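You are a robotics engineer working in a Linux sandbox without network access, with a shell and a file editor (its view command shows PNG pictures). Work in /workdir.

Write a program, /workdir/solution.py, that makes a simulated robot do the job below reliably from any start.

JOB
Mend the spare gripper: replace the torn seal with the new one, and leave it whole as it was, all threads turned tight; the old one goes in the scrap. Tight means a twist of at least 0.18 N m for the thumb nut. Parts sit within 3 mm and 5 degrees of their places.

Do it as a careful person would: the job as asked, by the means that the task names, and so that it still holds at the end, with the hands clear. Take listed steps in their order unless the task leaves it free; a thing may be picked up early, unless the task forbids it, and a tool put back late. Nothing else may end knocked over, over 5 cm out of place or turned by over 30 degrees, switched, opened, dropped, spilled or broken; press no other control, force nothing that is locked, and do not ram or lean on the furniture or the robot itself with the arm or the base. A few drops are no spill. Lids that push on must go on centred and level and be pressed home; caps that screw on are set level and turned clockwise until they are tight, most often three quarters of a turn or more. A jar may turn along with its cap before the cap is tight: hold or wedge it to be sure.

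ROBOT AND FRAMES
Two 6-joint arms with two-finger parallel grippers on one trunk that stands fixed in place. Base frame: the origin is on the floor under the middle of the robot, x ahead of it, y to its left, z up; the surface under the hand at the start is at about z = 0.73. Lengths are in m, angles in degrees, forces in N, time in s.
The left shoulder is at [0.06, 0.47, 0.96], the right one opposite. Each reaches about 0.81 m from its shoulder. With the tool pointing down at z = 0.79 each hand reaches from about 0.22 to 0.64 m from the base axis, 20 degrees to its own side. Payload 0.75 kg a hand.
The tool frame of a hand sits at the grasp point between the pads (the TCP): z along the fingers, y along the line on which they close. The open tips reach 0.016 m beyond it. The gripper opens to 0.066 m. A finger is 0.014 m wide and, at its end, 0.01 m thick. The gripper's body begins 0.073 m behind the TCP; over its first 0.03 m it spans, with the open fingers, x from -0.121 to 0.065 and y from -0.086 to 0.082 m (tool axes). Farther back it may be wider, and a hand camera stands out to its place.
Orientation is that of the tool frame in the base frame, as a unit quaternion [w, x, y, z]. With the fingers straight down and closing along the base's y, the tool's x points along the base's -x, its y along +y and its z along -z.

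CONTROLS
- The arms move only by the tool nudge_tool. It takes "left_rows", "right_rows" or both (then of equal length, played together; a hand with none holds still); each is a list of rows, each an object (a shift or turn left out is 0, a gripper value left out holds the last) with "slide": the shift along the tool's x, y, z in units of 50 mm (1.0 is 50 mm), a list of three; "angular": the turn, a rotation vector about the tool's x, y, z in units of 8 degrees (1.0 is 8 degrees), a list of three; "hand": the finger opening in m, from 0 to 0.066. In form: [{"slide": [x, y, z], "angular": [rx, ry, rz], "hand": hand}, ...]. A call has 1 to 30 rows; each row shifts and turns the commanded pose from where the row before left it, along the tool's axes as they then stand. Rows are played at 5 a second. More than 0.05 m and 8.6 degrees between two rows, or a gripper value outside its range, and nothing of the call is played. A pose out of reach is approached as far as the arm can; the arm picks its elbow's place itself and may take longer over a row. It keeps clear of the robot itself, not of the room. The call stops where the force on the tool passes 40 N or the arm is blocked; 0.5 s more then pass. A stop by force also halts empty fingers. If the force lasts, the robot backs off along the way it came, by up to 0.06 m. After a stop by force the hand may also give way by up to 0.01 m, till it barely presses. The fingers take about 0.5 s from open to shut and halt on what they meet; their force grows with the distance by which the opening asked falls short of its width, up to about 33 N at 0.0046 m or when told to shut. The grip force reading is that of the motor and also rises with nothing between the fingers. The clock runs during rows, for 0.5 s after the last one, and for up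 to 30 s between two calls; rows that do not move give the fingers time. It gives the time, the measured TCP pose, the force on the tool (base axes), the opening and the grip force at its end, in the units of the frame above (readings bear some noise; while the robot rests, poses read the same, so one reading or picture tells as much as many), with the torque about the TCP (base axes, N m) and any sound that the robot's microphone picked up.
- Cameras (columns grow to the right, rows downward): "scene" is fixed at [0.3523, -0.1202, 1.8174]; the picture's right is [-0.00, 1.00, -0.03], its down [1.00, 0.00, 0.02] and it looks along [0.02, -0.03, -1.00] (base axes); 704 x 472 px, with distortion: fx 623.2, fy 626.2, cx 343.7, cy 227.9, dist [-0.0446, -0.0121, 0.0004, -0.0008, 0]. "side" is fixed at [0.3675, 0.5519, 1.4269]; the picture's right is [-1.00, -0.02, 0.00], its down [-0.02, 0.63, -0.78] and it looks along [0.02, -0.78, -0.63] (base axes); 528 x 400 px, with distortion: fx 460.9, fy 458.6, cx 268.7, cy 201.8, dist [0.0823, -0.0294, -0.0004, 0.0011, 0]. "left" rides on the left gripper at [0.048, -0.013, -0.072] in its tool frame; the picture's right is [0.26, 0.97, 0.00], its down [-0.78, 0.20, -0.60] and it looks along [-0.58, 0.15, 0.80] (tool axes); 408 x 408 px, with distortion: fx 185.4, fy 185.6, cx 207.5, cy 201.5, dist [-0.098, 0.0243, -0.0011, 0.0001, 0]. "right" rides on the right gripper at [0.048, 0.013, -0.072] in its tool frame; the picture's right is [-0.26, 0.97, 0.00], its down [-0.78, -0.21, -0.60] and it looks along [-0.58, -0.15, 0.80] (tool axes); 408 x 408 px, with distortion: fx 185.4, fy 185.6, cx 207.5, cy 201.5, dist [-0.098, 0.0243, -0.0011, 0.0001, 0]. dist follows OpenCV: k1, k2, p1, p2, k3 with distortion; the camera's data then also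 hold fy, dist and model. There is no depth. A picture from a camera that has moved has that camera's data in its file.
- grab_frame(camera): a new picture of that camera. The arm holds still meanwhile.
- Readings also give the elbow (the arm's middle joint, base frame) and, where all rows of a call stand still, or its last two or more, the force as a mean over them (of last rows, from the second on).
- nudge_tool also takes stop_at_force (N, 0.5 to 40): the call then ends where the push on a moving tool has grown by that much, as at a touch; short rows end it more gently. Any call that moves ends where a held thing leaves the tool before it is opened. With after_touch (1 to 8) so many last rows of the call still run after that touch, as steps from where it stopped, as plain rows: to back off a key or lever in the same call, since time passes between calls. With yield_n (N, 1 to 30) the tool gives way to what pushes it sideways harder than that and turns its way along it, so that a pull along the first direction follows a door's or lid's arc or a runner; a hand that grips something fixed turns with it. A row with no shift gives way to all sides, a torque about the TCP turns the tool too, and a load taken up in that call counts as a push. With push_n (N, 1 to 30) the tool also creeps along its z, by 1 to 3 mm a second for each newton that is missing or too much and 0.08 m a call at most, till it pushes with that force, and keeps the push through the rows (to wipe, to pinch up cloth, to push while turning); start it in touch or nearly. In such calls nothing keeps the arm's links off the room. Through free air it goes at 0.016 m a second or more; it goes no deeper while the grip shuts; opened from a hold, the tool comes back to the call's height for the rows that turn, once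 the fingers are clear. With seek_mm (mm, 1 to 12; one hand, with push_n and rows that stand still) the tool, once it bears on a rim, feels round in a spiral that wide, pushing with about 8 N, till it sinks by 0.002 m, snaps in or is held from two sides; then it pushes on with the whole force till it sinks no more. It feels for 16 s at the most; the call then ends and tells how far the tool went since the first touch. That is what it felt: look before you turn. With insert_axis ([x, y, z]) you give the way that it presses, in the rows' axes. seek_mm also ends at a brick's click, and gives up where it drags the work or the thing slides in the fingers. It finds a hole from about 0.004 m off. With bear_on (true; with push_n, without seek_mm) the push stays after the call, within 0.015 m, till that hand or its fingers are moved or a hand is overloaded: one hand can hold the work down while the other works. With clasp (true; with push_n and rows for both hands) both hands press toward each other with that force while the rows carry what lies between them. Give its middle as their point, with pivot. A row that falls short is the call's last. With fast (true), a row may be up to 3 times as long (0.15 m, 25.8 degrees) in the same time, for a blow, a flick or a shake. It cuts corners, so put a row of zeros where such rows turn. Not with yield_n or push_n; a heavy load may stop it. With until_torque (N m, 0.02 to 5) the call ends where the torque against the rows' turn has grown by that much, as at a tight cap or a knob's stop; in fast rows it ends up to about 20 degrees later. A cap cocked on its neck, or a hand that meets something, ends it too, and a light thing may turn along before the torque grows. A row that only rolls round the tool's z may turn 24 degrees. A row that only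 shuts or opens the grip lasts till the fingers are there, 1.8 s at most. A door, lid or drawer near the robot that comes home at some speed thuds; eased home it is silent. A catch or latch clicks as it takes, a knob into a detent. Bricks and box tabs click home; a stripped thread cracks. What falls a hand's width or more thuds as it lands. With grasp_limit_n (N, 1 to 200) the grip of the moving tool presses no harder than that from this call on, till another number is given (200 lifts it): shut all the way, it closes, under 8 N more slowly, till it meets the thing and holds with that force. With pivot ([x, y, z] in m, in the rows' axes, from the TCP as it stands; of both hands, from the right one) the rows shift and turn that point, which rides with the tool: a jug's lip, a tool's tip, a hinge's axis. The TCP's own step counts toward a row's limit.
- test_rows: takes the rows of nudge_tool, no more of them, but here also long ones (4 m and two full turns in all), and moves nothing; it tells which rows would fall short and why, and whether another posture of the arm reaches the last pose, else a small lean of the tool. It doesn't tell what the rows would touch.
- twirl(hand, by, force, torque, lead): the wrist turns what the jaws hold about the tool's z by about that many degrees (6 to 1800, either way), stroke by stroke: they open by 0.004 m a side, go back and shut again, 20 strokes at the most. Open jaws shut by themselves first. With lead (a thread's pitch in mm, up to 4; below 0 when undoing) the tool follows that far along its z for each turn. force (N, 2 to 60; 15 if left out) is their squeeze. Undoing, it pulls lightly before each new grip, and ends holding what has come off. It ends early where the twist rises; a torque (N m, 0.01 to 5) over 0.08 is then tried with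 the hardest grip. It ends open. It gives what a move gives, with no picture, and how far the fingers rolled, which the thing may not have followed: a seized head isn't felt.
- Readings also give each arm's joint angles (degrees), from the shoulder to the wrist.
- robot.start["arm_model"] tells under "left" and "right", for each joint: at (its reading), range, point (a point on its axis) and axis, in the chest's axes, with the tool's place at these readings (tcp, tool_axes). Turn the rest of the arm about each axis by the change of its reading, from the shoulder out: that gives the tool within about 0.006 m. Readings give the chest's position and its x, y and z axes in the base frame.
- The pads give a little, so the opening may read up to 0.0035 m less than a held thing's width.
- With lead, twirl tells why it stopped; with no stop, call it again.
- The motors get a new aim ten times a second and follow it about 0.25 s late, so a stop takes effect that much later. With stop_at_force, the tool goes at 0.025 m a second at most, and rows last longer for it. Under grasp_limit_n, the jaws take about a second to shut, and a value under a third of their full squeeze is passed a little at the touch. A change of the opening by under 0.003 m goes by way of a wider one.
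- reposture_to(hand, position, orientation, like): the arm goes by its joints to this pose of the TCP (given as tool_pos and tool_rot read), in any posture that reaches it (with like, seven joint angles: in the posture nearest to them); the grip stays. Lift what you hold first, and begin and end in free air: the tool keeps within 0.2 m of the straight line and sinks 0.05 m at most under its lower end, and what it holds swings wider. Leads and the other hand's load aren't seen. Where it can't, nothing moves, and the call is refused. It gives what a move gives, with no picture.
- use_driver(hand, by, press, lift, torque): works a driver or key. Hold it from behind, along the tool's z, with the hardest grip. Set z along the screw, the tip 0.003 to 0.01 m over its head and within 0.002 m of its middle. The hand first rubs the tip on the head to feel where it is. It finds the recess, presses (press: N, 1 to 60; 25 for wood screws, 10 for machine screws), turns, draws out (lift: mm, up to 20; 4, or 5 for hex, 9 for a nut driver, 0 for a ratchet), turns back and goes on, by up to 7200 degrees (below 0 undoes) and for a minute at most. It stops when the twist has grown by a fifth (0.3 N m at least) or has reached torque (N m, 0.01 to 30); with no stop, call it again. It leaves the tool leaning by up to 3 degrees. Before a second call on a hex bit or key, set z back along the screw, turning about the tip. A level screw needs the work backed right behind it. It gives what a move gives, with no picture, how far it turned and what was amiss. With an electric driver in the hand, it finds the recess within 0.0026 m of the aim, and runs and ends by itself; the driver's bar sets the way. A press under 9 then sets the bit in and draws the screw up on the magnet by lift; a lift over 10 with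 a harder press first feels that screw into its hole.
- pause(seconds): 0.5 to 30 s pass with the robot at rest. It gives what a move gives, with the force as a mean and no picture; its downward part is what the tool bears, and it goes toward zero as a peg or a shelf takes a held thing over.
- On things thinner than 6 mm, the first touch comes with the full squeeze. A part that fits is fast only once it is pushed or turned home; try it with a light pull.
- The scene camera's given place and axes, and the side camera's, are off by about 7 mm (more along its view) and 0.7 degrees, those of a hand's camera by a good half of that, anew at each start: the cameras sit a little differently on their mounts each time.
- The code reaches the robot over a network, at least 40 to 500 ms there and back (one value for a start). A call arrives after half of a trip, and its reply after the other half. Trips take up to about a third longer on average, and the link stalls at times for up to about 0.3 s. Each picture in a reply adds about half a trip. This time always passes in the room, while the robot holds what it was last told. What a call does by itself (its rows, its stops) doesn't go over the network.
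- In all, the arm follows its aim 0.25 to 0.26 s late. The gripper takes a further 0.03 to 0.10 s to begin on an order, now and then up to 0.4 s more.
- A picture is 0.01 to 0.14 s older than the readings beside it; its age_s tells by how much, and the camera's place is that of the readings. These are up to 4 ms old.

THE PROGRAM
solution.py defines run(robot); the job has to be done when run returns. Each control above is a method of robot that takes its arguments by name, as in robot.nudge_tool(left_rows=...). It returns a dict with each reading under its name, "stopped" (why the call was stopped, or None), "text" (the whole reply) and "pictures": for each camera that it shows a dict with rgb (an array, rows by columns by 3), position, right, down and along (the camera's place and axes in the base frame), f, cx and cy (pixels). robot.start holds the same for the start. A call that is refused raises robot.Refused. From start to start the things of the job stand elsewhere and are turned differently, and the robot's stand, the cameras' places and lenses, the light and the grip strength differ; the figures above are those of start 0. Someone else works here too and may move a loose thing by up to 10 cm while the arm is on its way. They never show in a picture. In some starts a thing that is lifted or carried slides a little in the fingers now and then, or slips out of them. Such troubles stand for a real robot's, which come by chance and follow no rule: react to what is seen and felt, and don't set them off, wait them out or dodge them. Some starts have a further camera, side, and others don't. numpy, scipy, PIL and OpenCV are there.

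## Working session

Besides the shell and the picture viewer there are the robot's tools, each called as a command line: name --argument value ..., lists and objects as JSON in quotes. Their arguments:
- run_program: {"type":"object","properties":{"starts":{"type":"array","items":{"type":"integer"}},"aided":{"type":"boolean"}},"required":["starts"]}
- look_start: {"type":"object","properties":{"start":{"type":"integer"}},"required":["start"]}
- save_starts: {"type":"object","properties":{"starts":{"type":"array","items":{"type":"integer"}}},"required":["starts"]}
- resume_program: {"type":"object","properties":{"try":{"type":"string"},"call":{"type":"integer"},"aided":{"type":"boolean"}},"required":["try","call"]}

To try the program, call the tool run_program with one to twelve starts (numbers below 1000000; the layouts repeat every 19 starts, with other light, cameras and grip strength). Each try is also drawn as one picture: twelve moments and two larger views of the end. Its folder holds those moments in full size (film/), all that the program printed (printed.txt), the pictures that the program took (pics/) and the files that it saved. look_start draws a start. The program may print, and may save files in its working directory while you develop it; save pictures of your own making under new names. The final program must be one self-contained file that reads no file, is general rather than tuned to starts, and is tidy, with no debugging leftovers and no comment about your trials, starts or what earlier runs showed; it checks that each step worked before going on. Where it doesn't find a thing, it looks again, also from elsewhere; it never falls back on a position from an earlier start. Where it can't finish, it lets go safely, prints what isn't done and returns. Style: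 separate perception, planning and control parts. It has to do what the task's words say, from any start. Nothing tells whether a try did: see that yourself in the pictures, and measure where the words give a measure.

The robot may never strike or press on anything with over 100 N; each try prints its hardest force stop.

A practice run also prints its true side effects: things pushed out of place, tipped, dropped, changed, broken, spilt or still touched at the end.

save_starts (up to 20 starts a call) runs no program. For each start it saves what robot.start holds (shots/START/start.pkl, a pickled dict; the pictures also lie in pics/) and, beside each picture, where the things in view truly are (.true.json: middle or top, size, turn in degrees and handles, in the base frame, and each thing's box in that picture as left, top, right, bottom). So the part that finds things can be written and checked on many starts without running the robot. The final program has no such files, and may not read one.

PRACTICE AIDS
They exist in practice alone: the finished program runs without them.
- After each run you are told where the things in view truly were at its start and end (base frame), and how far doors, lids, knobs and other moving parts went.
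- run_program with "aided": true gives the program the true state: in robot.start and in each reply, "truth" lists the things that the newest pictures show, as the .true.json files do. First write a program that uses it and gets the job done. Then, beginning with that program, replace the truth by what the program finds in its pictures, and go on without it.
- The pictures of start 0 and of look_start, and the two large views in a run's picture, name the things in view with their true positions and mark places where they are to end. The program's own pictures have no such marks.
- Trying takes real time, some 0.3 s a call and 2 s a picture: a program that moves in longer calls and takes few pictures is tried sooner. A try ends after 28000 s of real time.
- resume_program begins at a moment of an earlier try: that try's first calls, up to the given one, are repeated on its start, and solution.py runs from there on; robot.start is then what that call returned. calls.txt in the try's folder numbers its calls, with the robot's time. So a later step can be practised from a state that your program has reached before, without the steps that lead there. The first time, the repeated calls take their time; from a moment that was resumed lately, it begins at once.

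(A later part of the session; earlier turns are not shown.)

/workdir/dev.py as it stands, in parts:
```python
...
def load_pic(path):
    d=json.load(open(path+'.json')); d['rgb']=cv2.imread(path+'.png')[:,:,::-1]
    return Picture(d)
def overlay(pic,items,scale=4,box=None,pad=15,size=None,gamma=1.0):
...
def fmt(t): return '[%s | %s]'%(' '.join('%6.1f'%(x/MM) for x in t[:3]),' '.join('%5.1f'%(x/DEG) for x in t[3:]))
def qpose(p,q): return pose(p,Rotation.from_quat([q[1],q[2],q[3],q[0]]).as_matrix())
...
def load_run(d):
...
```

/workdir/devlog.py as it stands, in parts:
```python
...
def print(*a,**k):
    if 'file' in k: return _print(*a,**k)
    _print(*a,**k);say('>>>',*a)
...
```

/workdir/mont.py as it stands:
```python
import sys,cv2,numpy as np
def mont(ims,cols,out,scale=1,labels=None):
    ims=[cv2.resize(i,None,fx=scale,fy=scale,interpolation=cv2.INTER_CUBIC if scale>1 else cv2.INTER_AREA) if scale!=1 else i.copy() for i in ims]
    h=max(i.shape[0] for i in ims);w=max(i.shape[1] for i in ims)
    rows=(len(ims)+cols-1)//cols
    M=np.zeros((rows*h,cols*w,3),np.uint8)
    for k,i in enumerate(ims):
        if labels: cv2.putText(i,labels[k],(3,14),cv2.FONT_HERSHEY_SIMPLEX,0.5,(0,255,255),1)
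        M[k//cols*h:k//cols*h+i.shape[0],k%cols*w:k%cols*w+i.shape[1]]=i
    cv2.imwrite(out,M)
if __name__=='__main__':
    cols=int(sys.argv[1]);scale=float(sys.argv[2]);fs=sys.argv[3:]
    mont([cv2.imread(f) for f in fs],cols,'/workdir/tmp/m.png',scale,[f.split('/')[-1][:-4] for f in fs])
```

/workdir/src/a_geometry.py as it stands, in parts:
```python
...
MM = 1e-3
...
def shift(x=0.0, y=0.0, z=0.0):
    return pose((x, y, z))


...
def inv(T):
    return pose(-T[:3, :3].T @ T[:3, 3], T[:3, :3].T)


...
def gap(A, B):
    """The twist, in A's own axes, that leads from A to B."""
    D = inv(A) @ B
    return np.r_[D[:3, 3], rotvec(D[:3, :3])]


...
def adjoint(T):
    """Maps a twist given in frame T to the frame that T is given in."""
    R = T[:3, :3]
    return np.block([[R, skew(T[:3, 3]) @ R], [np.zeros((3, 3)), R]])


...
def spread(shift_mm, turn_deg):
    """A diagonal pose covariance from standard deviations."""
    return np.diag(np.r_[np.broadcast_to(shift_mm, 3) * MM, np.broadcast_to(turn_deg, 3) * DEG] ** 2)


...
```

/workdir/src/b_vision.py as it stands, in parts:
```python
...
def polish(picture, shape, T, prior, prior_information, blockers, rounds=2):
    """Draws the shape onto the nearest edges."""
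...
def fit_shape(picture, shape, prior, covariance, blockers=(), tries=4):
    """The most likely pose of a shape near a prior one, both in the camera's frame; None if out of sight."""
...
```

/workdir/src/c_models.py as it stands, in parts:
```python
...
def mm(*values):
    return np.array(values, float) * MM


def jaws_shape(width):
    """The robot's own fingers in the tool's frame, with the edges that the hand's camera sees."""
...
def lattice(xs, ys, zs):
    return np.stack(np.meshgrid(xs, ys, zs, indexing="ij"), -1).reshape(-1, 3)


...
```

```bash
cd /workdir && cat src/b_vision.py
```

```text
# ----------------------------------------------------------------------------
# Perception: pictures, shapes and the edge fit
# ----------------------------------------------------------------------------

class Picture:
    """One camera picture with its lens and the pose that was reported for it."""

    def __init__(self, data):
        self.rgb = np.ascontiguousarray(data["rgb"][:, :, :3], np.uint8)
        self.height, self.width = self.rgb.shape[:2]
        self.K = np.array([[data["f"], 0, data["cx"]], [0, data.get("fy", data["f"]), data["cy"]], [0, 0, 1.0]])
        self.dist = np.array(data.get("dist", np.zeros(5)), float)
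        axes = np.array([data["right"], data["down"], data["along"]], float).T
        self.reported = pose(data["position"], Rotation.from_matrix(axes).as_matrix())
        self.lab = self._balanced_lab()
        smooth = cv2.GaussianBlur(self.lab, (0, 0), 0.6)
        self.dx = cv2.Scharr(smooth, cv2.CV_32F, 1, 0, scale=1 / 32)
        self.dy = cv2.Scharr(smooth, cv2.CV_32F, 0, 1, scale=1 / 32)

    def _balanced_lab(self):
        """Lab colours, scaled so that the bench and the walls come out a fixed neutral grey."""
        rgb = self.rgb.astype(np.float32) / 255
        flat = rgb[::3, ::3].reshape(-1, 3)
        top, low = flat.max(1), flat.min(1)
        plain = (top - low < 0.33 * top) & (top < 0.98) & (top > 0.45 * np.percentile(top, 90))
        grey = np.median(flat[plain] if plain.sum() > 50 else flat, 0) + 1e-3
        self.balanced = rgb * (0.62 / grey).astype(np.float32)
        return cv2.cvtColor(np.clip(self.balanced, 0, 1), cv2.COLOR_RGB2Lab)

    def project(self, points):
        """Pixels of points given in the camera's frame."""
        z = np.maximum(points[..., 2], 1e-4)
        x, y = np.clip(points[..., 0] / z, -3, 3), np.clip(points[..., 1] / z, -3, 3)
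        k1, k2, p1, p2, k3 = self.dist
        r2 = x * x + y * y
        bounded = np.minimum(r2, 2.0 * (self.width / self.K[0, 0]) ** 2 / 3)
        radial = 1 + bounded * (k1 + bounded * (k2 + bounded * k3))
        u = x * radial + 2 * p1 * x * y + p2 * (r2 + 2 * x * x)
        v = y * radial + 2 * p2 * x * y + p1 * (r2 + 2 * y * y)
        return np.stack([u * self.K[0, 0] + self.K[0, 2], v * self.K[1, 1] + self.K[1, 2]], -1)

    def rays(self, pixels):
        """Directions (z = 1) in the camera's frame through the given pixels."""
        pixels = np.asarray(pixels, float).reshape(-1, 1, 2)
        stop = (cv2.TERM_CRITERIA_COUNT, 20, 0)
        xy = cv2.undistortPointsIter(pixels, self.K, self.dist, None, None, stop)[:, 0]
        return np.c_[xy, np.ones(len(xy))]

    def inside(self, pixels, border=2):
        u, v = pixels[..., 0], pixels[..., 1]
        return (u > border) & (v > border) & (u < self.width - 1 - border) & (v < self.height - 1 - border)

    @staticmethod
    def sample(image, pixels):
        grid = np.atleast_3d(pixels.T).T.astype(np.float32) if pixels.ndim == 2 else pixels.astype(np.float32)
        values = cv2.remap(image, grid[..., 0], grid[..., 1], cv2.INTER_LINEAR, borderMode=cv2.BORDER_REPLICATE)
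        return values[0] if pixels.ndim == 2 else values


# What an edge looks like: the direction, in Lab, in which the inside differs from the outside.
ANY = (0.0, 0.0, 0.0)
DARK = (-1.0, 0.0, 0.0)
LIGHT = (1.0, 0.0, 0.0)
YELLOW = (0.0, 0.1, 1.0)
BLUE = (0.0, 0.0, -1.0)
NAVY = (-0.7, 0.0, -0.7)
RED = (0.0, 1.0, 0.3)


class Shape:
    """Edge samples of a rigid thing, and the convex solids with which it hides others."""

    FIELDS = ("point", "tangent", "face", "wall", "outward", "look", "outline_only", "crease_only", "weight")

    def __init__(self):
        self.samples = {name: [] for name in self.FIELDS}
        self.solids = []
        self.corners = []

    def add(self, point, tangent, face, wall, outward=None, look=ANY, only=None, weight=1.0):
        """Edge points between two faces; `outward` leads away from the side that `look` describes."""
        count = len(point)
        outward = wall if outward is None else outward
        for name, value in zip(self.FIELDS[:6], (point, unit(tangent), unit(face), unit(wall), unit(outward), look)):
            self.samples[name].append(np.broadcast_to(np.asarray(value, float), (count, 3)))
        for name, value in zip(self.FIELDS[6:], (only == "outline", only == "crease", weight)):
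            self.samples[name].append(np.full(count, value))

    def line(self, a, b, face, wall, pitch=2.5 * MM, **options):
        a, b = np.asarray(a, float), np.asarray(b, float)
        count = max(2, round(float(np.linalg.norm(b - a)) / pitch))
        t = (np.arange(count)[:, None] + 1) / (count + 1)
        self.add(a + t * (b - a), b - a, face, wall, **options)

    def circle(self, centre, radius, up, hole=False, count=32, **options):
        angle = (np.arange(count) + 0.5) * 2 * np.pi / count
        radial = np.c_[np.cos(angle), np.sin(angle), np.zeros(count)]
        wall = -radial if hole else radial
        face = np.array([0, 0, up])
        self.add(np.asarray(centre) + radius * radial, np.cross([0, 0, 1], radial), face,
                 face if hole else wall, outward=-wall if hole else None, **options)

    def opening(self, centre, half_x, half_y, **options):
        """The rim of a rectangular hole in a face that looks up."""
        signs = np.array([[1, 1, 0], [-1, 1, 0], [-1, -1, 0], [1, -1, 0]])
        corner = np.asarray(centre) + signs * [half_x, half_y, 0]
        for k in range(4):
            outward = signs[k] + signs[(k + 1) % 4]
            self.line(corner[k], corner[(k + 1) % 4], (0, 0, 1), (0, 0, 1), outward=outward, **options)

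    def solid(self, corners):
        corners = np.asarray(corners, float)
        self.solids.append(np.unique(np.round(ConvexHull(corners).equations, 7), axis=0))
        self.corners.append(corners)

    def block(self, low, high, z0, z1, top=None, edges="tsb", hides=True, **options):
        """A box, or with `top` a tapered one; `edges` picks its top, side and bottom edges."""
        def ring(lo, hi, z):
            return np.array([[hi[0], hi[1], z], [lo[0], hi[1], z], [lo[0], lo[1], z], [hi[0], lo[1], z]])
        under, over = ring(low, high, z0), ring(*(top or (low, high)), z1)
        walls = [np.cross(under[(k + 1) % 4] - under[k], over[k] - under[k]) for k in range(4)]
        for k in range(4):
            following = (k + 1) % 4
            if "t" in edges:
                self.line(over[k], over[following], (0, 0, 1), walls[k], **options)
            if "b" in edges:
                self.line(under[k], under[following], (0, 0, -1), walls[k], **options)
            if "s" in edges:
                self.line(under[k], over[k], walls[k - 1], walls[k], **options)
        if hides:
            self.solid(np.r_[under, over])

    def cylinder(self, centre, radius, z0, z1):
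        angle = np.arange(12) * np.pi / 6
        ring = np.asarray(centre) + radius * np.c_[np.cos(angle), np.sin(angle)]
        self.solid(np.r_[np.c_[ring, np.full(12, z0)], np.c_[ring, np.full(12, z1)]])

    def include(self, other, T=np.eye(4), edges=True):
        if edges:
            for name in self.FIELDS:
                value = getattr(other, name)
                if name == "point":
                    value = apply(T, value)
                elif name in ("tangent", "face", "wall", "outward"):
                    value = value @ T[:3, :3].T
                self.samples[name].append(value)
        for corners in other.corners:
            self.solid(apply(T, corners))
        return self

    def done(self):
        for name, parts in self.samples.items():
            setattr(self, name, np.concatenate(parts) if parts else np.zeros((0, 3)))
        most = max(map(len, self.solids))
        self.planes = np.array([np.resize(planes, (most, 4)) for planes in self.solids], np.float32).transpose(1, 0, 2)
        return self

    def thinned(self, count):
        """A copy with at most so many samples."""
        thin = Shape()
        thin.planes = self.planes
        for name in self.FIELDS:
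            setattr(thin, name, getattr(self, name)[::len(self.point) // count + 1])
        return thin

    def hides(self, eye, points, margin=0.0):
        """Which of the points cannot be seen from the eye; all in the shape's frame."""
        start = np.float32(self.planes[..., :3] @ eye + self.planes[..., 3] - margin)[..., None]
        rate = self.planes[..., :3] @ np.float32(points - eye).T + np.float32(1e-12)
        crossing = -start / rate
        enter = np.where(rate < 0, crossing, 0).max(0)
        leave = np.where(rate < 0, 1, crossing).min(0)
        return (np.maximum(enter, 0) < np.minimum(leave, 1)).any(0)


class Outline:
    """The visible edge samples of a shape at pose T in the camera's frame, and how they move with it."""

    def __init__(self, picture, shape, T, blockers=(), spacing=1.5):
        eye = inv(T)[:3, 3]
        sight = unit(eye - shape.point)
        front_face = np.sum(sight * shape.face, 1) > 0
        front_wall = np.sum(sight * shape.wall, 1) > 0
        keep = front_face | front_wall
        keep &= ~(shape.outline_only & front_face & front_wall)
        keep &= ~(shape.crease_only & (front_face != front_wall))
        seen = apply(T, shape.point)
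        pixel = picture.project(seen)
        keep &= picture.inside(pixel, 3) & (seen[:, 2] > 0.01)
        index = np.flatnonzero(keep)
        index = index[~shape.hides(eye, shape.point[index], -0.15 * MM)]
        for blocker, place, margin in blockers:
            back = inv(place)
            index = index[~blocker.hides(back[:3, 3], apply(back, seen[index]), margin)]
        R, point = T[:3, :3], shape.point[index]
        seen, pixel = seen[index], pixel[index]
        lens = np.stack([(picture.project(seen + 1e-5 * axis) - pixel) / 1e-5 for axis in R.T], -1)

        def flow(direction):
            return np.einsum("nij,nj->ni", lens, direction[index])

        along = flow(shape.tangent)
        normal = unit(along[:, ::-1] * [1, -1])
        outline = (front_face != front_wall)[index, None]
        away = np.where(outline, flow(shape.face + shape.wall), flow(shape.outward))
        normal *= np.where(np.sum(normal * away, 1) < 0, -1, 1)[:, None]
        pull = np.einsum("ni,nij->nj", normal, lens)
        self.index, self.pixel, self.normal = index, pixel, normal
        self.jacobian = np.c_[pull, np.cross(point, pull)]
        self.look = shape.look[index]
        self.weight = shape.weight[index] * np.clip(np.linalg.norm(along, axis=1) * 2.5 * MM / spacing, 0.1, 1)


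class EdgeEvidence:
    """Colour steps found across each sample of an outline, within `reach` pixels."""

    PITCH = 0.5
    FAINT, CLEAR = 0.8, 3.0

    def __init__(self, picture, outline, reach):
        self.outline = outline
        self.offset = np.arange(-reach, reach + 0.01, self.PITCH)
        normal = outline.normal[:, None]
        tangent = normal[..., ::-1] * [1, -1]
        grid = outline.pixel[:, None] + self.offset[None, :, None] * normal
        dx = sum(picture.sample(picture.dx, grid + side * tangent) for side in (-0.7, 0.7)) / 2
        dy = sum(picture.sample(picture.dy, grid + side * tangent) for side in (-0.7, 0.7)) / 2
        across = dx * normal[..., :1] + dy * normal[..., 1:]
        lengthwise = dx * tangent[..., :1] + dy * tangent[..., 1:]
        look = outline.look[:, None]
        free = ~outline.look.any(1)[:, None]
        strength = np.where(free, np.linalg.norm(across, axis=2), -np.sum(across * look, 2))
        askew = np.where(free, np.linalg.norm(lengthwise, axis=2), np.abs(np.sum(lengthwise * look, 2)))
        before, here, after = strength[:, :-2], strength[:, 1:-1], strength[:, 2:]
        peak = (here > before) & (here >= after) & (here > self.FAINT)
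        straight = np.clip(2 - 3.5 * askew[:, 1:-1] / np.maximum(here, 1e-6), 0, 1)
        excess = np.maximum(here - self.FAINT, 0)
        quality = np.where(peak, straight * excess / (excess + self.CLEAR), 0)
        where = self.offset[1:-1] + self.PITCH * 0.5 * (before - after) / np.minimum(before - 2 * here + after, -1e-9)
        best = np.argsort(-quality, 1)[:, :max(3, int(reach // 2) + 2)]
        self.quality = np.take_along_axis(quality, best, 1)
        self.where = np.where(self.quality > 0, np.take_along_axis(where, best, 1), 1e3)

    def support(self, moved, sigma):
        """Support from each candidate step when the samples have moved so many pixels."""
        return self.quality * np.exp(-0.5 * ((self.where - moved[..., None]) / sigma) ** 2)

    def score(self, moved, sigma):
        return np.log1p(self.support(moved, sigma).max(-1) / 0.15) @ self.outline.weight

    def equations(self, moved, sigma):
        """Weights and aims (pixels) of the samples for one step of the robust fit."""
        support = self.support(moved, sigma)
        share = support / (support.sum(1, keepdims=True) + 0.1)
        total = share.sum(1)
        return total * self.outline.weight, (share * self.where).sum(1) / np.maximum(total, 1e-9)


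class Fit:
    """A shape's pose in the camera's frame, its covariance and how well the picture bears it out."""

    def __init__(self, T, covariance, information=np.zeros((6, 6)), match=0.0, count=0.0, score=0.0):
        self.T, self.covariance, self.information = T, covariance, information
        self.match, self.count, self.score = match, count, score


EDGE_NOISE = 0.9


def settle_edges(evidence, twist, prior_twist, prior_information, sigmas):
    """Robust least squares on linearised edges; returns the twist and the edges' information."""
    J = evidence.outline.jacobian
    for sigma in sigmas:
        weight, aim = evidence.equations(J @ twist, sigma)
        weight = weight / max(EDGE_NOISE, sigma) ** 2
        information = J.T @ (J * weight[:, None])
        twist = np.linalg.solve(information + prior_information,
                                J.T @ (weight * aim) + prior_information @ prior_twist)
    return twist, information


def polish(picture, shape, T, prior, prior_information, blockers, rounds=2):
    """Draws the shape onto the nearest edges."""
    for _ in range(rounds):
        outline = Outline(picture, shape, T, blockers)
        if len(outline.index) < 6:
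            return None
        evidence = EdgeEvidence(picture, outline, 3.5)
        twist, information = settle_edges(evidence, np.zeros(6), gap(T, prior), prior_information, (1.0, 0.8, 0.6, 0.6))
        T = T @ step(twist)
    moved = outline.jacobian @ twist
    off = gap(prior, T)
    count = outline.weight.sum()
    match = (evidence.support(moved, 0.8).max(1) > 0.12) @ outline.weight / count
    score = 0.5 * (evidence.score(moved, 0.7) - 0.35 * count) - 0.5 * off @ prior_information @ off
    return Fit(T, np.linalg.inv(information + prior_information), information, match, count, score)


def fit_shape(picture, shape, prior, covariance, blockers=(), tries=4):
    """The most likely pose of a shape near a prior one, both in the camera's frame; None if out of sight."""
    outline = Outline(picture, shape, prior, blockers)
    if len(outline.index) < 6:
        return None
    J = outline.jacobian
    prior_information = np.linalg.inv(covariance)
    doubt = np.percentile(np.sqrt(np.einsum("ni,ij,nj->n", J, covariance, J)), 80)
    evidence = EdgeEvidence(picture, outline, float(np.clip(np.ceil(2.5 * doubt + 2), 4, 16)))
    normal = np.random.default_rng(0).standard_normal((300, 6))
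    normal[0] = 0
    twists = normal @ np.linalg.cholesky(covariance).T
    coarse = float(np.clip(0.4 * doubt, 1.0, 2.5))
    ranking = np.argsort(-(0.5 * evidence.score(twists @ J.T, coarse) - 0.25 * np.sum(normal ** 2, 1)))
    found = []
    for k in [0, *ranking[:3 * tries]]:
        twist, _ = settle_edges(evidence, twists[k], np.zeros(6), prior_information, np.geomspace(coarse, 0.7, 6))
        found.append((0.5 * evidence.score(J @ twist, 0.8) - 0.5 * twist @ prior_information @ twist, twist))
    distinct = []
    for _, twist in sorted(found, key=lambda entry: -entry[0]):
        if all(np.abs(J @ (twist - other)).max() > 1.0 for other in distinct):
            distinct.append(twist)
    fits = [polish(picture, shape, prior @ step(twist), prior, prior_information, blockers)
            for twist in distinct[:tries]]
    return max((fit for fit in fits if fit), key=lambda fit: fit.score, default=None)


class TopView(Picture):
    """A picture redrawn on the table's plane, as if its camera had looked straight down."""

    CELL = 2 * MM
    WAYS = 16

    def __init__(self, picture, camera, level, low, high):
        eye = camera[:3, 3]
        x, y = np.meshgrid(np.arange(low[0], high[0], self.CELL), np.arange(low[1], high[1], self.CELL), indexing="ij")
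        seen = apply(inv(camera), np.stack([x, y, np.full_like(x, level)], -1))
        pixel = picture.project(seen)
        self.valid = picture.inside(pixel) & (seen[..., 2] > 0.02)
        self.grain = np.linalg.norm(seen, axis=2) ** 1.5 / np.sqrt(eye[2] - level) / picture.K[0, 0]
        self.camera = pose(eye, [[0, 1, 0], [1, 0, 0], [0, 0, -1]])
        self.height, self.width = x.shape
        focal, (row, column) = (eye[2] - level) / self.CELL, (eye[:2] - low) / self.CELL
        self.K = np.array([[focal, 0, column], [0, focal, row], [0, 0, 1]])
        self.lab = picture.sample(cv2.GaussianBlur(picture.lab, (0, 0), 0.6), pixel)
        smooth = cv2.GaussianBlur(self.lab, (0, 0), 0.7)
        gain = np.clip(self.grain / self.CELL, 1, 3).astype(np.float32)[..., None]
        self.dx = cv2.Scharr(smooth, cv2.CV_32F, 1, 0, scale=1 / 32) * gain
        self.dy = cv2.Scharr(smooth, cv2.CV_32F, 0, 1, scale=1 / 32) * gain

    def project(self, points):
        return points[..., :2] / np.maximum(points[..., 2:], 1e-4) * self.K[0, 0] + self.K[:2, 2]

    def inside(self, pixels, border=0):
        return np.ones(pixels.shape[:-1], bool)

    def answers(self, look, slack):
        """For each way that an edge with this look may face, how well each cell speaks for one nearby."""
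        maps = []
        for angle in np.arange(self.WAYS) * 2 * np.pi / self.WAYS:
            c, s = np.float32([np.cos(angle), np.sin(angle)])
            across, lengthwise = self.dx * c + self.dy * s, self.dy * c - self.dx * s
            if any(look):
                strength, askew = -across @ np.float32(look), np.abs(lengthwise @ np.float32(look))
            else:
                strength, askew = np.linalg.norm(across, axis=2), np.linalg.norm(lengthwise, axis=2)
            excess = np.maximum(strength - 0.7, 0)
            quality = excess / (excess + 1.5) * np.clip(2 - 3.2 * askew / np.maximum(strength, 1e-6), 0, 1)
            maps.append(cv2.GaussianBlur(cv2.dilate(quality, disc(slack / self.CELL)), (0, 0), 0.8))
        clutter = cv2.blur(np.mean(maps, 0), (15, 15))
        return (np.array(maps) - clutter - 0.15) * self.valid


def disc(radius):
    side = 2 * int(round(radius)) + 1
    return cv2.getStructuringElement(cv2.MORPH_ELLIPSE, (side, side))


def sweep(top, shape, rests, tiles, slack):
    """Slides a shape, in each of the rests, over the tiles; returns the best pose on each, best first."""
    shape = shape.thinned(260)
    looks, layer = np.unique(shape.look, axis=0, return_inverse=True)
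    maps = np.concatenate([top.answers(look, slack) for look in looks])
    back, found = inv(top.camera), []
    for centre, half in tiles:
        steps = np.arange(-half, half + 1e-6, 1.5 * slack)
        for rest in rests:
            T = shift(*centre) @ rest
            outline = Outline(top, shape, back @ T)
            index, normal = outline.index, outline.normal
            way = np.round(np.arctan2(normal[:, 1], normal[:, 0]) * top.WAYS / (2 * np.pi)).astype(int) % top.WAYS
            moved = top.K[0, 0] / apply(back @ T, shape.point[index])[:, 2:] * steps
            columns, rows = np.round(outline.pixel.T[..., None] + moved).astype(int)
            votes = maps[(layer.ravel()[index] * top.WAYS + way)[:, None, None],
                         np.clip(rows, 0, top.height - 1)[:, :, None], np.clip(columns, 0, top.width - 1)[:, None]]
            score = np.tensordot(outline.weight / (outline.weight.sum() + 1e-9), votes, 1)
            row, column = np.unravel_index(score.argmax(), score.shape)
            found.append((score[row, column], shift(steps[row], steps[column]) @ T))
    return [T for _, T in sorted(found, key=lambda entry: -entry[0])]
```

```bash
cd /workdir && cat dev.py pv.py; ls runs/023_start16/pics | head -12; for r in runs/02[23]_*; do echo $r $(grep "hold p" $r/dev.txt | head -8 | sed 's/.*\[\([-0-9.]*\) \([-0-9.]*\) \([-0-9.]*\) |.*/\1,\2/' | tr '\n' ' '); done
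```

```text
import glob,pickle,json,sys,os
for _f in sorted(glob.glob('/workdir/src/[a-z]_*.py')):
    exec(compile(open(_f).read(),_f,'exec'))
from mont import mont
np.set_printoptions(precision=2,suppress=True,linewidth=170)
def load_pic(path):
    d=json.load(open(path+'.json')); d['rgb']=cv2.imread(path+'.png')[:,:,::-1]
    return Picture(d)
def overlay(pic,items,scale=4,box=None,pad=15,size=None,gamma=1.0):
    outs=[Outline(pic,s,T,b) for s,T,b in items]
    px=np.concatenate([o.pixel for o in outs])
    if box is None:
        if len(px)==0: box=(0,0,pic.width,pic.height)
        else:
            lo=np.maximum(px.min(0)-pad,0).astype(int);hi=np.minimum(px.max(0)+pad,[pic.width,pic.height]).astype(int)
            box=(lo[0],lo[1],hi[0],hi[1])
    if size: scale=size/max(box[2]-box[0],box[3]-box[1])
    im=cv2.resize(pic.rgb[box[1]:box[3],box[0]:box[2],::-1],None,fx=scale,fy=scale,interpolation=cv2.INTER_CUBIC)
    im=(255*(im/255.)**gamma).astype(np.uint8)
    cols=[(0,255,0),(255,0,255),(255,255,0),(0,128,255)]
    for k,o in enumerate(outs):
        for p in o.pixel:
            q=((p-box[:2]+.5)*scale-.5)*16
            cv2.circle(im,(int(q[0]),int(q[1])),16,cols[k%4],-1,cv2.LINE_AA,4)
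    return im
def fmt(t): return '[%s | %s]'%(' '.join('%6.1f'%(x/MM) for x in t[:3]),' '.join('%5.1f'%(x/DEG) for x in t[3:]))
def qpose(p,q): return pose(p,Rotation.from_quat([q[1],q[2],q[3],q[0]]).as_matrix())
def bundle(build,par,free,groups,rounds=4,sig=0.7,prior_sd=2.0,verbose=True):
    """build(par,key)->Shape; groups: dict(T,prior,cov,views=[(pic,key,blockers)])"""
    p0=dict(par)
    for it in range(rounds):
        n=len(free);H=np.eye(n)/prior_sd**2;g=np.array([(p0[k]-par[k])/prior_sd**2 for k in free]);back=[];ss=0;sw=0
        cache={}
        for G in groups:
            A=np.zeros((6+n,6+n));b=np.zeros(6+n)
            for pic,key,bl in G['views']:
                if key not in cache:
                    s=build(par,key);ds=[]
                    for k in free:
                        e=1e-4
                        s2=build({**par,k:par[k]+e},key)
                        if len(s2.point)!=len(s.point): e=-e;s2=build({**par,k:par[k]+e},key)
                        ds.append((s2.point-s.point)/e)
                    cache[key]=(s,np.array(ds))
                s,ds=cache[key]
                o=Outline(pic,s,G['T'],bl)
                if len(o.index)<5: continue
                ev=EdgeEvidence(pic,o,4)
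                w,aim=ev.equations(np.zeros(len(o.index)),sig)
                J=np.c_[o.jacobian,np.einsum('knj,nj->nk',ds[:,o.index],o.jacobian[:,:3])]
                ss+=w@aim**2;sw+=w.sum()
                w=w/0.5**2
                A+=J.T@(J*w[:,None]);b+=J.T@(w*aim)
            P=np.linalg.inv(G['cov']);A[:6,:6]+=P;b[:6]+=P@gap(G['T'],G['prior'])
            Ai=np.linalg.inv(A[:6,:6])
            H+=A[6:,6:]-A[6:,:6]@Ai@A[:6,6:];g+=b[6:]-A[6:,:6]@Ai@b[:6]
            back.append((Ai,A[:6,6:],b[:6]))
        d=np.linalg.solve(H,g);sd=np.sqrt(np.diag(np.linalg.inv(H)))
        for k,x in zip(free,d): par[k]+=x
        for G,(Ai,B,b) in zip(groups,back): G['T']=G['T']@step(Ai@(b-B@d))
    if verbose: print('rms %.3f n %.0f'%(np.sqrt(ss/sw),sw),' '.join('%s=%.2f(%.2f)'%(k,par[k],s) for k,s in zip(free,sd)))
    return par
def load(path,robot=None):
    G=globals()
    class U(pickle.Unpickler):
        def persistent_load(u,i): return robot if i[0]=='robot' else G[i[1]]
    return U(open(path,'rb')).load()
def fp(T): return 'None' if T is None else '(%.1f %.1f %.1f yaw %.0f tilt %.0f)'%(T[0,3]/MM,T[1,3]/MM,(T[2,3]-TABLE)/MM,yaw_of(T)/DEG,tilt_of(T)/DEG)
def ft(T):
    l,y=lean_and_yaw(T);return '(%.1f %.1f %.1f yaw %.0f lean %.0f)'%(T[0,3]/MM,T[1,3]/MM,(T[2,3]-TABLE)/MM,y/DEG,np.linalg.norm(l)/DEG)
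def load_run(d):
    log=load(d+'/log.pkl')
    files=sorted(f[:-4] for f in glob.glob(d+'/pics/*.png') if not os.path.basename(f).startswith('000_'))
    k=0
    for name,kw,r in log:
        for c in (r.get('pictures') or {}):
            if name=='start': r['pictures'][c]['file']=d+'/pics/000_'+c
            else:
                assert files[k].endswith(c),(files[k],c); r['pictures'][c]['file']=files[k];k+=1
    return log
"""usage: pv.py run cols size pN pN ... -> tmp/m.png with overlays of what was fitted"""
from dev import *
d=sys.argv[1];cols=int(sys.argv[2]);size=int(sys.argv[3])
log=load_run(d)
files=[list(r['pictures'].values())[0]['file'] for n,k,r in log if n=='grab_frame']
KIND={'finger':FINGER,'thumb nut':NUT,'cover plate':PLATE,'torn seal':TORN_SEAL,'new seal':NEW_SEAL,'scrap tray':TRAY}
ims=[]
for p in sys.argv[4:]:
    zoom=p.endswith('z');p=int(p.rstrip('z'));pic=load_pic(files[p-1]);items=[]
    for name,kw,r in log:
        if name in('locate','search','hold') and kw['pic']==p:
            T=kw['T'] if kw['T'] is not None else kw.get('prior')
            if T is not None: items.append((KIND[kw['name']].shape,inv(kw['mount'] if name=='hold' else kw['camera'])@T,()))
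    im=overlay(pic,items,size=size,box=None if zoom else (0,0,408,408)) if items else cv2.resize(pic.rgb[:,:,::-1],(size,size))
    im=np.pad(im[:size,:size],((0,max(0,size-im.shape[0])),(0,max(0,size-im.shape[1])),(0,0))).copy()
    cv2.putText(im,'p%d'%p,(5,20),0,.7,(0,255,255),2);ims.append(im)
while len(ims)%cols: ims.append(ims[0]*0)
cv2.imwrite('tmp/m.png',np.vstack([np.hstack(ims[i:i+cols]) for i in range(0,len(ims),cols)]))
000_left.json
000_left.png
000_right.json
000_right.png
000_scene.json
000_scene.png
000_side.json
000_side.png
002_right.json
002_right.png
005_left.json
005_left.png
runs/022_start0 -0.1,1.5 0.0,-0.9 -0.1,0.4 0.4,0.2 0.1,2.9 0.3,-0.0 -0.1,-1.7
runs/022_start1 -0.2,-0.1 0.0,1.3 0.1,0.7 0.1,0.2 0.0,-0.1 0.1,-0.5 0.3,0.4
runs/022_start11 -0.2,-0.6 0.2,-0.7 -0.2,0.3 0.2,1.4 0.1,1.2 -0.1,0.3 0.5,-0.1 0.4,-0.4
runs/022_start13 -0.2,0.4 0.1,0.7 -0.1,0.3 0.1,0.3 -0.1,-0.7 0.3,0.0 0.5,-1.2
runs/022_start14 0.0,-0.3 0.0,-1.4 0.0,-0.4 0.2,0.4 0.0,0.3 0.2,0.2 0.3,-0.2 -0.3,0.9
runs/022_start17 0.2,-1.2 -0.1,-0.2 0.5,-1.3 0.3,-1.1 -0.0,-1.0 0.0,2.2 -0.0,0.6 0.8,-1.1
runs/022_start2 -0.1,-0.7 -0.0,0.1 -0.2,-0.4 0.3,-0.1 0.2,0.2 -0.0,-0.5 0.2,-0.8 -0.2,0.1
runs/022_start3 -0.1,-0.7 -0.1,0.4 -0.1,-0.0 0.1,0.4 -0.0,1.1 0.5,0.5 0.2,0.7 0.0,0.0
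runs/022_start4 -0.1,-0.8 0.0,0.4 -0.0,0.4 0.3,0.2 -0.0,0.2 0.3,-1.1 -0.0,-0.2 0.0,-0.1
runs/022_start5 -0.2,-1.6 0.1,0.9 -0.1,-0.1 0.0,-0.2 0.1,0.2 -0.1,0.2 0.5,0.2 -0.1,-0.2
runs/022_start6 -0.0,-0.2 -0.1,-0.8 -0.1,-1.5 0.2,0.5 0.1,-0.2 0.2,-1.3 -0.1,-0.3
runs/022_start9 -0.0,0.9 -0.0,1.0
runs/023_start10 -0.1,-0.4 -0.1,1.0 -0.1,-0.1 -0.0,1.7 0.1,1.5 0.7,-0.1 0.2,-0.1
runs/023_start12 -0.2,-0.9
runs/023_start15 -0.0,-1.0 0.0,-1.5 -0.1,-1.3 0.1,3.0 0.1,0.3 0.2,0.2 0.4,-0.8 -0.5,0.6
runs/023_start16 -2.8,-0.9 2.6,0.2 0.2,-0.1 -0.0,0.1 2.7,2.2 0.1,-0.1 -0.0,-0.1 2.8,1.7
runs/023_start18 -0.2,-0.9 0.1,0.3 -0.2,-0.1 -0.1,1.3 -0.1,1.6 0.3,0.1 -0.2,-0.8
runs/023_start21 -0.1,-0.5 0.1,-0.3 -0.0,0.3 0.2,0.6 0.4,1.2 0.3,0.8 -0.1,0.0
runs/023_start23 -0.1,-0.1 -0.1,-0.6 -0.1,0.2 0.1,1.6 0.1,1.3 0.0,0.2 0.5,-0.2 -0.2,-0.8
runs/023_start32 -0.1,0.4 0.0,-0.4 0.0,0.4 0.0,0.3 -0.1,1.4 0.2,-0.6 0.1,-0.6
runs/023_start36 -0.0,-1.6 0.0,0.1 -0.0,-0.8 0.1,1.2 0.1,1.6 0.4,-0.8 0.1,-0.2 0.0,-0.0
runs/023_start7 -0.0,-1.0 0.1,-0.2 -0.0,-0.3 0.1,2.1 0.1,0.8 0.5,-0.4 0.1,-0.1
runs/023_start8 0.3,-0.8 0.0,-0.5 -0.2,0.4 0.4,1.2 -0.1,1.6 0.0,-0.5 -0.0,-1.3
runs/023_start9 -0.1,-0.1 -0.0,0.9 -0.1,-0.7 0.2,1.5 0.2,0.6 0.5,-0.5 0.2,0.4
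```

```bash
cd /workdir && cat > t16.py <<'E'
from dev import *
def mountfits(d,side,show=None):
    log=load_run(d);start=log[0][2]
    p0=load_pic(d+'/pics/000_'+side)
    given=inv(qpose(start[side+'_tool_pos'],start[side+'_tool_rot']))@p0.reported
    covariance = adjoint(given) @ spread(3.5, 0.3) @ adjoint(given).T
    pics=[(p0,start[side+'_gripper_width'])];w=None
    for n,k,r in log[1:]:
        if side+'_gripper_width' in r: w=r[side+'_gripper_width']
        if n=='grab_frame' and k['camera']==side and len(pics)<5: pics.append((load_pic(r['pictures'][side]['file']),w))
    out=[]
    for pic,w in pics:
        jaws=jaws_shape(w)
        first = fit_shape(pic, jaws, inv(given), covariance)
        fit = polish(pic, jaws, first.T, inv(given), np.linalg.inv(covariance), ())
        out.append((fit.match,fit.score,gap(inv(given),fit.T),w))
        if show is not None: show.append(overlay(pic,[(jaws,fit.T,())],size=450,box=(0,0,408,408)))
    return out
if __name__=='__main__':
    ims=[]
    for m,s,t,w in mountfits('runs/023_start16','right',ims): print('%.2f %.0f'%(m,s),fmt(t),w)
    cv2.imwrite('tmp/m.png',np.hstack(ims[:4]))
    for d in sorted(glob.glob('runs/02[23]_*')):
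        print(d[5:],*[' '.join('%.2f'%m for m,_,_,_ in mountfits(d,s))+' |' for s in ('right','left')])
E
python3 t16.py
```

```text
0.89 65 [  -4.1   -3.2    7.3 |   0.0   0.1   0.9] 0.0659
0.89 66 [  -4.1   -3.2    7.3 |   0.0   0.1   1.0] 0.0659
0.88 61 [  -4.1   -3.2    7.3 |   0.0   0.0   0.9] 0.0659
0.89 70 [  -4.1   -3.2    7.2 |   0.0   0.1   0.9] 0.0659
0.62 30 [  -4.1   -3.3    7.3 |  -0.1   0.0   0.9] 0.0659
022_start0 0.98 1.00 0.92 0.96 0.82 | 0.92 0.94 1.00 0.99 |
022_start1 0.99 0.92 0.72 0.93 0.88 | 0.96 0.91 1.00 1.00 1.00 |
022_start11 1.00 0.98 0.95 0.96 0.75 | 0.99 1.00 0.98 0.89 |
022_start13 0.95 0.99 0.97 0.95 0.78 | 0.89 0.94 0.98 0.93 0.99 |
022_start14 0.98 0.94 0.99 0.94 0.83 | 0.94 0.90 1.00 0.97 |
022_start17 0.94 0.87 0.98 0.98 0.79 | 0.92 0.94 0.98 0.88 0.99 |
022_start2 0.98 0.99 0.97 0.94 0.72 | 0.93 1.00 0.99 0.98 |
022_start3 0.95 0.92 0.98 0.93 0.71 | 0.98 0.99 0.99 0.98 |
022_start4 1.00 0.94 0.97 0.93 0.83 | 0.96 0.90 0.98 0.99 0.99 |
022_start5 0.95 0.97 0.96 0.96 0.79 | 0.88 0.89 0.99 0.98 0.99 |
022_start6 0.97 0.94 0.98 0.96 0.84 | 0.91 0.90 1.00 0.99 0.96 |
022_start9 0.90 0.95 0.93 0.95 0.80 | 0.91 0.85 1.00 0.97 |
023_start10 0.97 0.99 0.97 0.93 0.72 | 0.99 1.00 0.98 0.92 |
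023_start12 0.96 0.98 0.95 0.92 0.74 | 0.98 0.99 0.99 0.89 |
023_start15 1.00 0.98 0.93 0.99 0.81 | 0.98 0.92 0.99 0.97 0.99 |
023_start16 0.89 0.89 0.88 0.89 0.62 | 0.98 0.91 0.98 0.97 0.99 |
023_start18 0.97 0.96 0.96 0.95 0.68 | 1.00 0.98 1.00 0.98 1.00 |
023_start21 0.96 0.97 0.92 0.95 0.68 | 0.96 1.00 0.99 0.98 |
023_start23 0.97 0.96 0.92 0.95 0.78 | 0.90 0.91 1.00 1.00 1.00 |
023_start32 0.92 0.98 0.95 0.95 0.75 | 0.94 0.95 0.98 0.92 0.98 |
023_start36 0.96 0.92 0.98 0.95 0.84 | 0.95 0.98 0.98 0.94 0.99 |
023_start7 0.99 0.98 0.96 0.94 0.76 | 0.99 0.99 0.98 0.91 0.98 |
023_start8 1.00 0.94 0.92 0.98 0.84 | 0.88 0.89 0.99 0.92 0.85 |
023_start9 0.90 0.94 0.92 0.95 0.82 | 0.91 0.85 1.00 0.97 |
```

View /workdir/tmp/m.png

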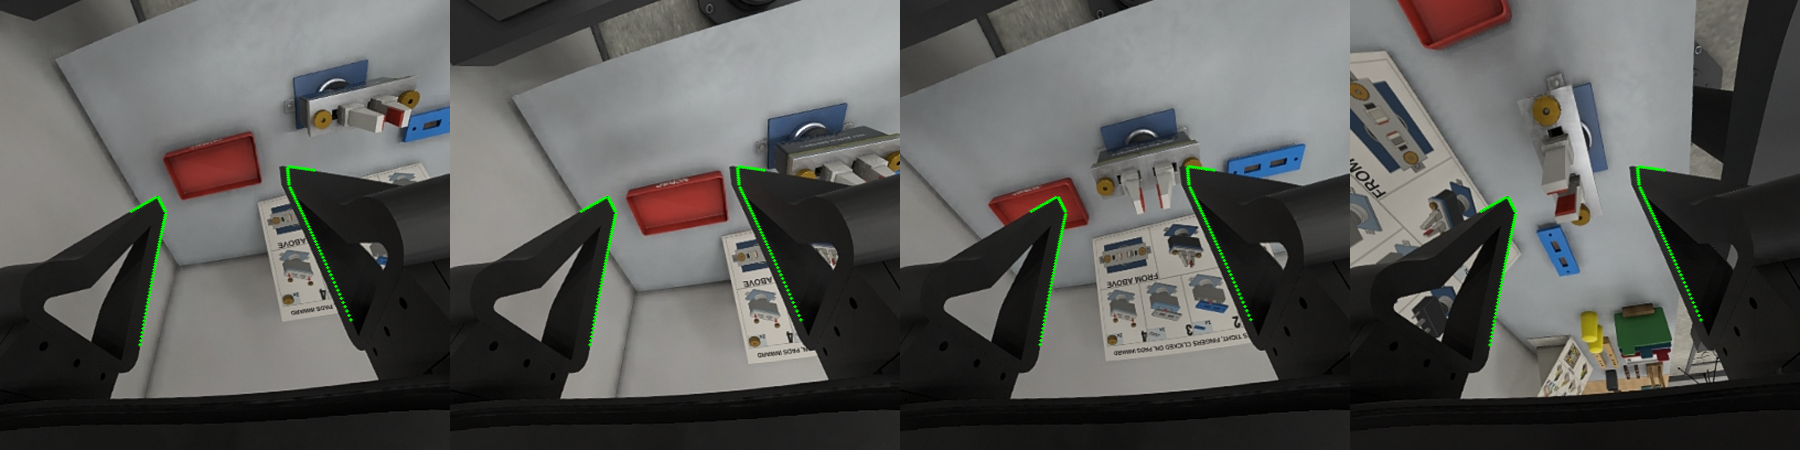

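```bash
cd /workdir && cat > t17.py <<'E'
from dev import *
import time
def fits(d,side):
    log=load_run(d);start=log[0][2]
    p0=load_pic(d+'/pics/000_'+side)
    given=inv(qpose(start[side+'_tool_pos'],start[side+'_tool_rot']))@p0.reported
    covariance = adjoint(given) @ spread(3.5, 0.3) @ adjoint(given).T
    jaws=jaws_shape(start[side+'_gripper_width']);out=[]
    for off in lattice(*[mm(-6,0,6)]*3):
        first=fit_shape(p0,jaws,inv(given)@shift(*off),covariance/2)
        fit=polish(p0,jaws,first.T,inv(given),np.linalg.inv(covariance),())
        out.append(fit)
    out.sort(key=lambda f:-f.score)
    first = fit_shape(p0, jaws, inv(given), covariance)
    old = polish(p0, jaws, first.T, inv(given), np.linalg.inv(covariance), ())
    return p0,jaws,given,out,old
p0,jaws,given,out,old=fits('runs/023_start16','right')
for f in out: print('%.2f %.0f'%(f.match,f.score),fmt(gap(inv(given),f.T)))
cv2.imwrite('tmp/m.png',np.hstack([overlay(p0,[(jaws,f.T,())],size=700,box=(90,120,350,340),gamma=.6) for f in (old,out[0])]))
for d in sorted(glob.glob('runs/02[23]_*')):
  for s in ('right','left'):
    t=time.time();p0,jaws,given,out,old=fits(d,s)
    print(d[5:],s,'%.2f %.0f'%(out[0].match,out[0].score),fmt(gap(inv(given),out[0].T)),'vs old %.1f'%(np.linalg.norm(gap(old.T,out[0].T)[:3])/MM),sum(np.linalg.norm(gap(f.T,out[0].T)[:3])<.5*MM for f in out),'%.1fs'%(time.time()-t))
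E
python3 t17.py
```

```text
0.97 86 [  -5.9   -6.1   13.2 |  -0.1   0.2   0.1]
0.97 86 [  -5.9   -6.1   13.2 |  -0.1   0.2   0.1]
0.97 86 [  -5.9   -6.1   13.2 |  -0.1   0.2   0.1]
0.97 86 [  -5.9   -6.1   13.2 |  -0.1   0.2   0.1]
0.97 86 [  -5.9   -6.1   13.2 |  -0.1   0.2   0.1]
0.89 65 [  -4.1   -3.2    7.3 |   0.0   0.1   0.9]
0.89 65 [  -4.1   -3.2    7.3 |   0.0   0.1   0.9]
0.89 65 [  -4.1   -3.2    7.3 |   0.0   0.1   0.9]
0.89 65 [  -4.1   -3.2    7.3 |   0.0   0.1   0.9]
0.89 65 [  -4.1   -3.2    7.3 |   0.0   0.1   0.9]
0.89 65 [  -4.1   -3.2    7.3 |   0.0   0.1   0.9]
0.89 65 [  -4.1   -3.2    7.3 |   0.0   0.1   0.9]
0.89 65 [  -4.1   -3.2    7.3 |   0.0   0.1   0.9]
0.89 65 [  -4.1   -3.2    7.3 |   0.0   0.1   1.0]
0.68 54 [  -7.3   -5.8    4.9 |  -0.0  -0.0  -0.0]
0.68 52 [  -3.7   -3.6    8.2 |  -0.1   0.0   0.1]
0.71 50 [  -0.8   -7.6    1.2 |   0.1   0.1   0.0]
0.71 50 [  -0.8   -7.6    1.2 |   0.1   0.1   0.0]
0.66 50 [  -3.7   -3.6    8.2 |  -0.1   0.0   0.1]
0.83 48 [  -0.8   -8.0   -0.9 |  -0.2  -0.0  -1.1]
0.82 47 [  -0.8   -8.0   -0.9 |  -0.2  -0.0  -1.1]
0.42 27 [   1.4    1.7   -4.3 |   0.0  -0.1  -0.0]
0.49 26 [   1.3    1.8   -3.5 |  -0.2  -0.3   0.1]
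0.31 10 [   9.2    6.5   -0.1 |  -0.0   0.1  -0.1]
0.18 -8 [  -6.5    5.4    1.8 |  -0.1  -0.0  -0.0]
0.18 -8 [  -6.5    5.3    1.9 |  -0.1  -0.0  -0.0]
0.17 -8 [  -6.5    5.4    1.8 |  -0.1  -0.0  -0.0]
022_start0 right 0.99 94 [   1.2   -1.4    2.1 |  -0.0  -0.3  -0.3] vs old 0.0 20 2.8s
022_start0 left 0.92 79 [   5.3   -0.4   -4.7 |  -0.2  -0.1   0.4] vs old 0.0 15 2.6s
022_start1 right 0.99 92 [  -5.5    6.1    0.5 |   0.2   0.0  -0.4] vs old 0.0 11 2.8s
022_start1 left 0.96 93 [   1.2   -2.1   -0.7 |   0.2   0.1   0.1] vs old 0.0 21 2.4s
022_start11 right 1.00 95 [   0.6    0.7    0.8 |   0.2   0.4  -0.4] vs old 0.0 19 2.5s
022_start11 left 1.00 96 [  -5.8   -0.5    2.6 |   0.2   0.1   0.3] vs old 0.0 13 2.2s
022_start13 right 0.95 85 [  -0.4   -0.1   -4.5 |   0.0   0.2  -0.4] vs old 0.0 15 2.5s
022_start13 left 0.89 79 [   1.9    2.5   -6.9 |  -0.2   0.0   0.3] vs old 0.0 14 2.5s
022_start14 right 0.98 88 [   4.9    5.4   -4.5 |  -0.2   0.2   0.0] vs old 0.0 11 2.5s
022_start14 left 0.95 85 [   4.4   -2.5   -9.8 |   0.0   0.2   0.2] vs old 0.0 8 2.4s
022_start17 right 0.94 83 [  -6.7   -2.0    4.9 |   0.5  -0.1  -0.4] vs old 0.0 11 2.4s
022_start17 left 0.93 84 [   4.1   -0.9    3.3 |  -0.2  -0.1   0.6] vs old 0.0 15 2.3s
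022_start2 right 0.98 93 [   4.5    2.5   -2.6 |  -0.1   0.2  -0.3] vs old 0.0 12 2.4s
022_start2 left 0.93 83 [   6.3    4.3   -1.7 |   0.4  -0.0  -0.2] vs old 0.0 12 2.2s
022_start3 right 0.95 85 [   4.6    1.9   -4.4 |  -0.3   0.1  -0.1] vs old 0.0 12 2.5s
022_start3 left 0.99 95 [  -1.2   -1.9   -1.8 |  -0.1   0.2   0.3] vs old 0.0 20 2.4s
022_start4 right 1.00 95 [   2.2    2.6    3.6 |  -0.2   0.1  -0.1] vs old 0.0 16 2.3s
022_start4 left 0.96 92 [   4.7    1.6   -1.0 |   0.1   0.1   0.3] vs old 0.0 20 2.3s
022_start5 right 0.95 87 [  -0.1    2.1   -0.3 |   0.1   0.1  -0.0] vs old 0.0 20 2.6s
022_start5 left 0.89 72 [  -1.2   -2.4    5.8 |  -0.1  -0.3   0.4] vs old 0.0 15 2.5s
022_start6 right 0.98 93 [   4.0    2.1    1.2 |  -0.3  -0.1  -0.1] vs old 0.0 15 2.4s
022_start6 left 0.91 78 [   0.5   -0.6   -0.0 |   0.3   0.2   0.3] vs old 0.0 17 2.3s
022_start9 right 0.90 87 [  -0.8   -0.5   -0.8 |   0.2   0.0  -0.1] vs old 0.0 18 3.0s
022_start9 left 0.91 77 [   0.3   -7.2    2.6 |   0.2   0.0   0.2] vs old 0.0 10 2.6s
023_start10 right 0.98 92 [  -1.2   -0.1   -1.7 |   0.2   0.2  -0.1] vs old 0.0 21 2.4s
023_start10 left 0.99 92 [  -5.3   -2.5    9.1 |   0.1   0.0   0.4] vs old 0.0 9 2.6s
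023_start12 right 0.96 92 [  -0.2    2.0    0.6 |  -0.2  -0.1  -0.0] vs old 0.0 18 2.4s
023_start12 left 0.99 96 [  -2.5   -1.9   -3.8 |   0.1  -0.1   0.1] vs old 0.0 12 2.2s
023_start15 right 1.00 96 [  -2.1   -2.2    2.5 |   0.3   0.1  -0.4] vs old 0.0 17 2.2s
023_start15 left 0.98 92 [  -6.4   -1.8    3.2 |   0.0  -0.1   0.3] vs old 0.0 12 2.3s
023_start16 right 0.97 86 [  -5.9   -6.1   13.2 |  -0.1   0.2   0.1] vs old 6.8 5 2.3s
023_start16 left 0.98 92 [   0.2   -4.1    0.7 |   0.5  -0.2  -0.1] vs old 0.0 16 2.3s
023_start18 right 0.97 89 [   0.7   -0.9   -1.0 |  -0.3  -0.2  -0.0] vs old 0.0 21 2.5s
023_start18 left 1.00 96 [  -5.6    1.1    5.1 |   0.1  -0.1   0.1] vs old 0.0 13 2.3s
023_start21 right 0.98 94 [   0.1   -5.4    0.8 |   0.2  -0.1   0.0] vs old 0.0 16 2.4s
023_start21 left 0.96 92 [   1.6    0.6    0.7 |   0.0   0.2   0.3] vs old 0.0 21 2.3s
023_start23 right 0.97 83 [  -4.3    0.1    7.3 |  -0.6   0.1   0.3] vs old 0.0 12 2.5s
023_start23 left 0.90 82 [  -0.3   -0.8    3.4 |   0.2  -0.2   0.2] vs old 0.0 15 2.3s
023_start32 right 0.92 79 [   4.2   -1.3   -4.4 |   0.1   0.3  -0.4] vs old 0.0 13 2.5s
023_start32 left 0.94 87 [  -3.3    1.0   -2.2 |   0.3  -0.0   0.3] vs old 0.0 15 2.4s
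023_start36 right 0.95 91 [   1.1   -0.6    5.4 |   0.2   0.2  -0.2] vs old 0.0 17 2.6s
023_start36 left 0.95 91 [   1.1    0.3   -4.2 |   0.1  -0.2  -0.0] vs old 0.0 22 2.3s
023_start7 right 0.99 92 [   5.9    3.6   -4.5 |  -0.2  -0.2  -0.2] vs old 0.0 11 2.5s
023_start7 left 0.99 95 [   1.1   -3.9   -3.8 |   0.1  -0.0   0.2] vs old 0.0 15 2.4s
023_start8 right 1.00 96 [   2.4   -4.0    6.4 |   0.1  -0.2   0.1] vs old 0.0 17 2.3s
023_start8 left 0.88 79 [   2.4   -1.3   -5.0 |   0.1  -0.4   0.1] vs old 0.0 14 2.3s
023_start9 right 0.90 87 [  -0.8   -0.5   -0.8 |   0.2   0.0  -0.1] vs old 0.0 18 2.5s
023_start9 left 0.91 77 [   0.3   -7.2    2.6 |   0.2   0.0   0.2] vs old 0.0 10 2.5s
```

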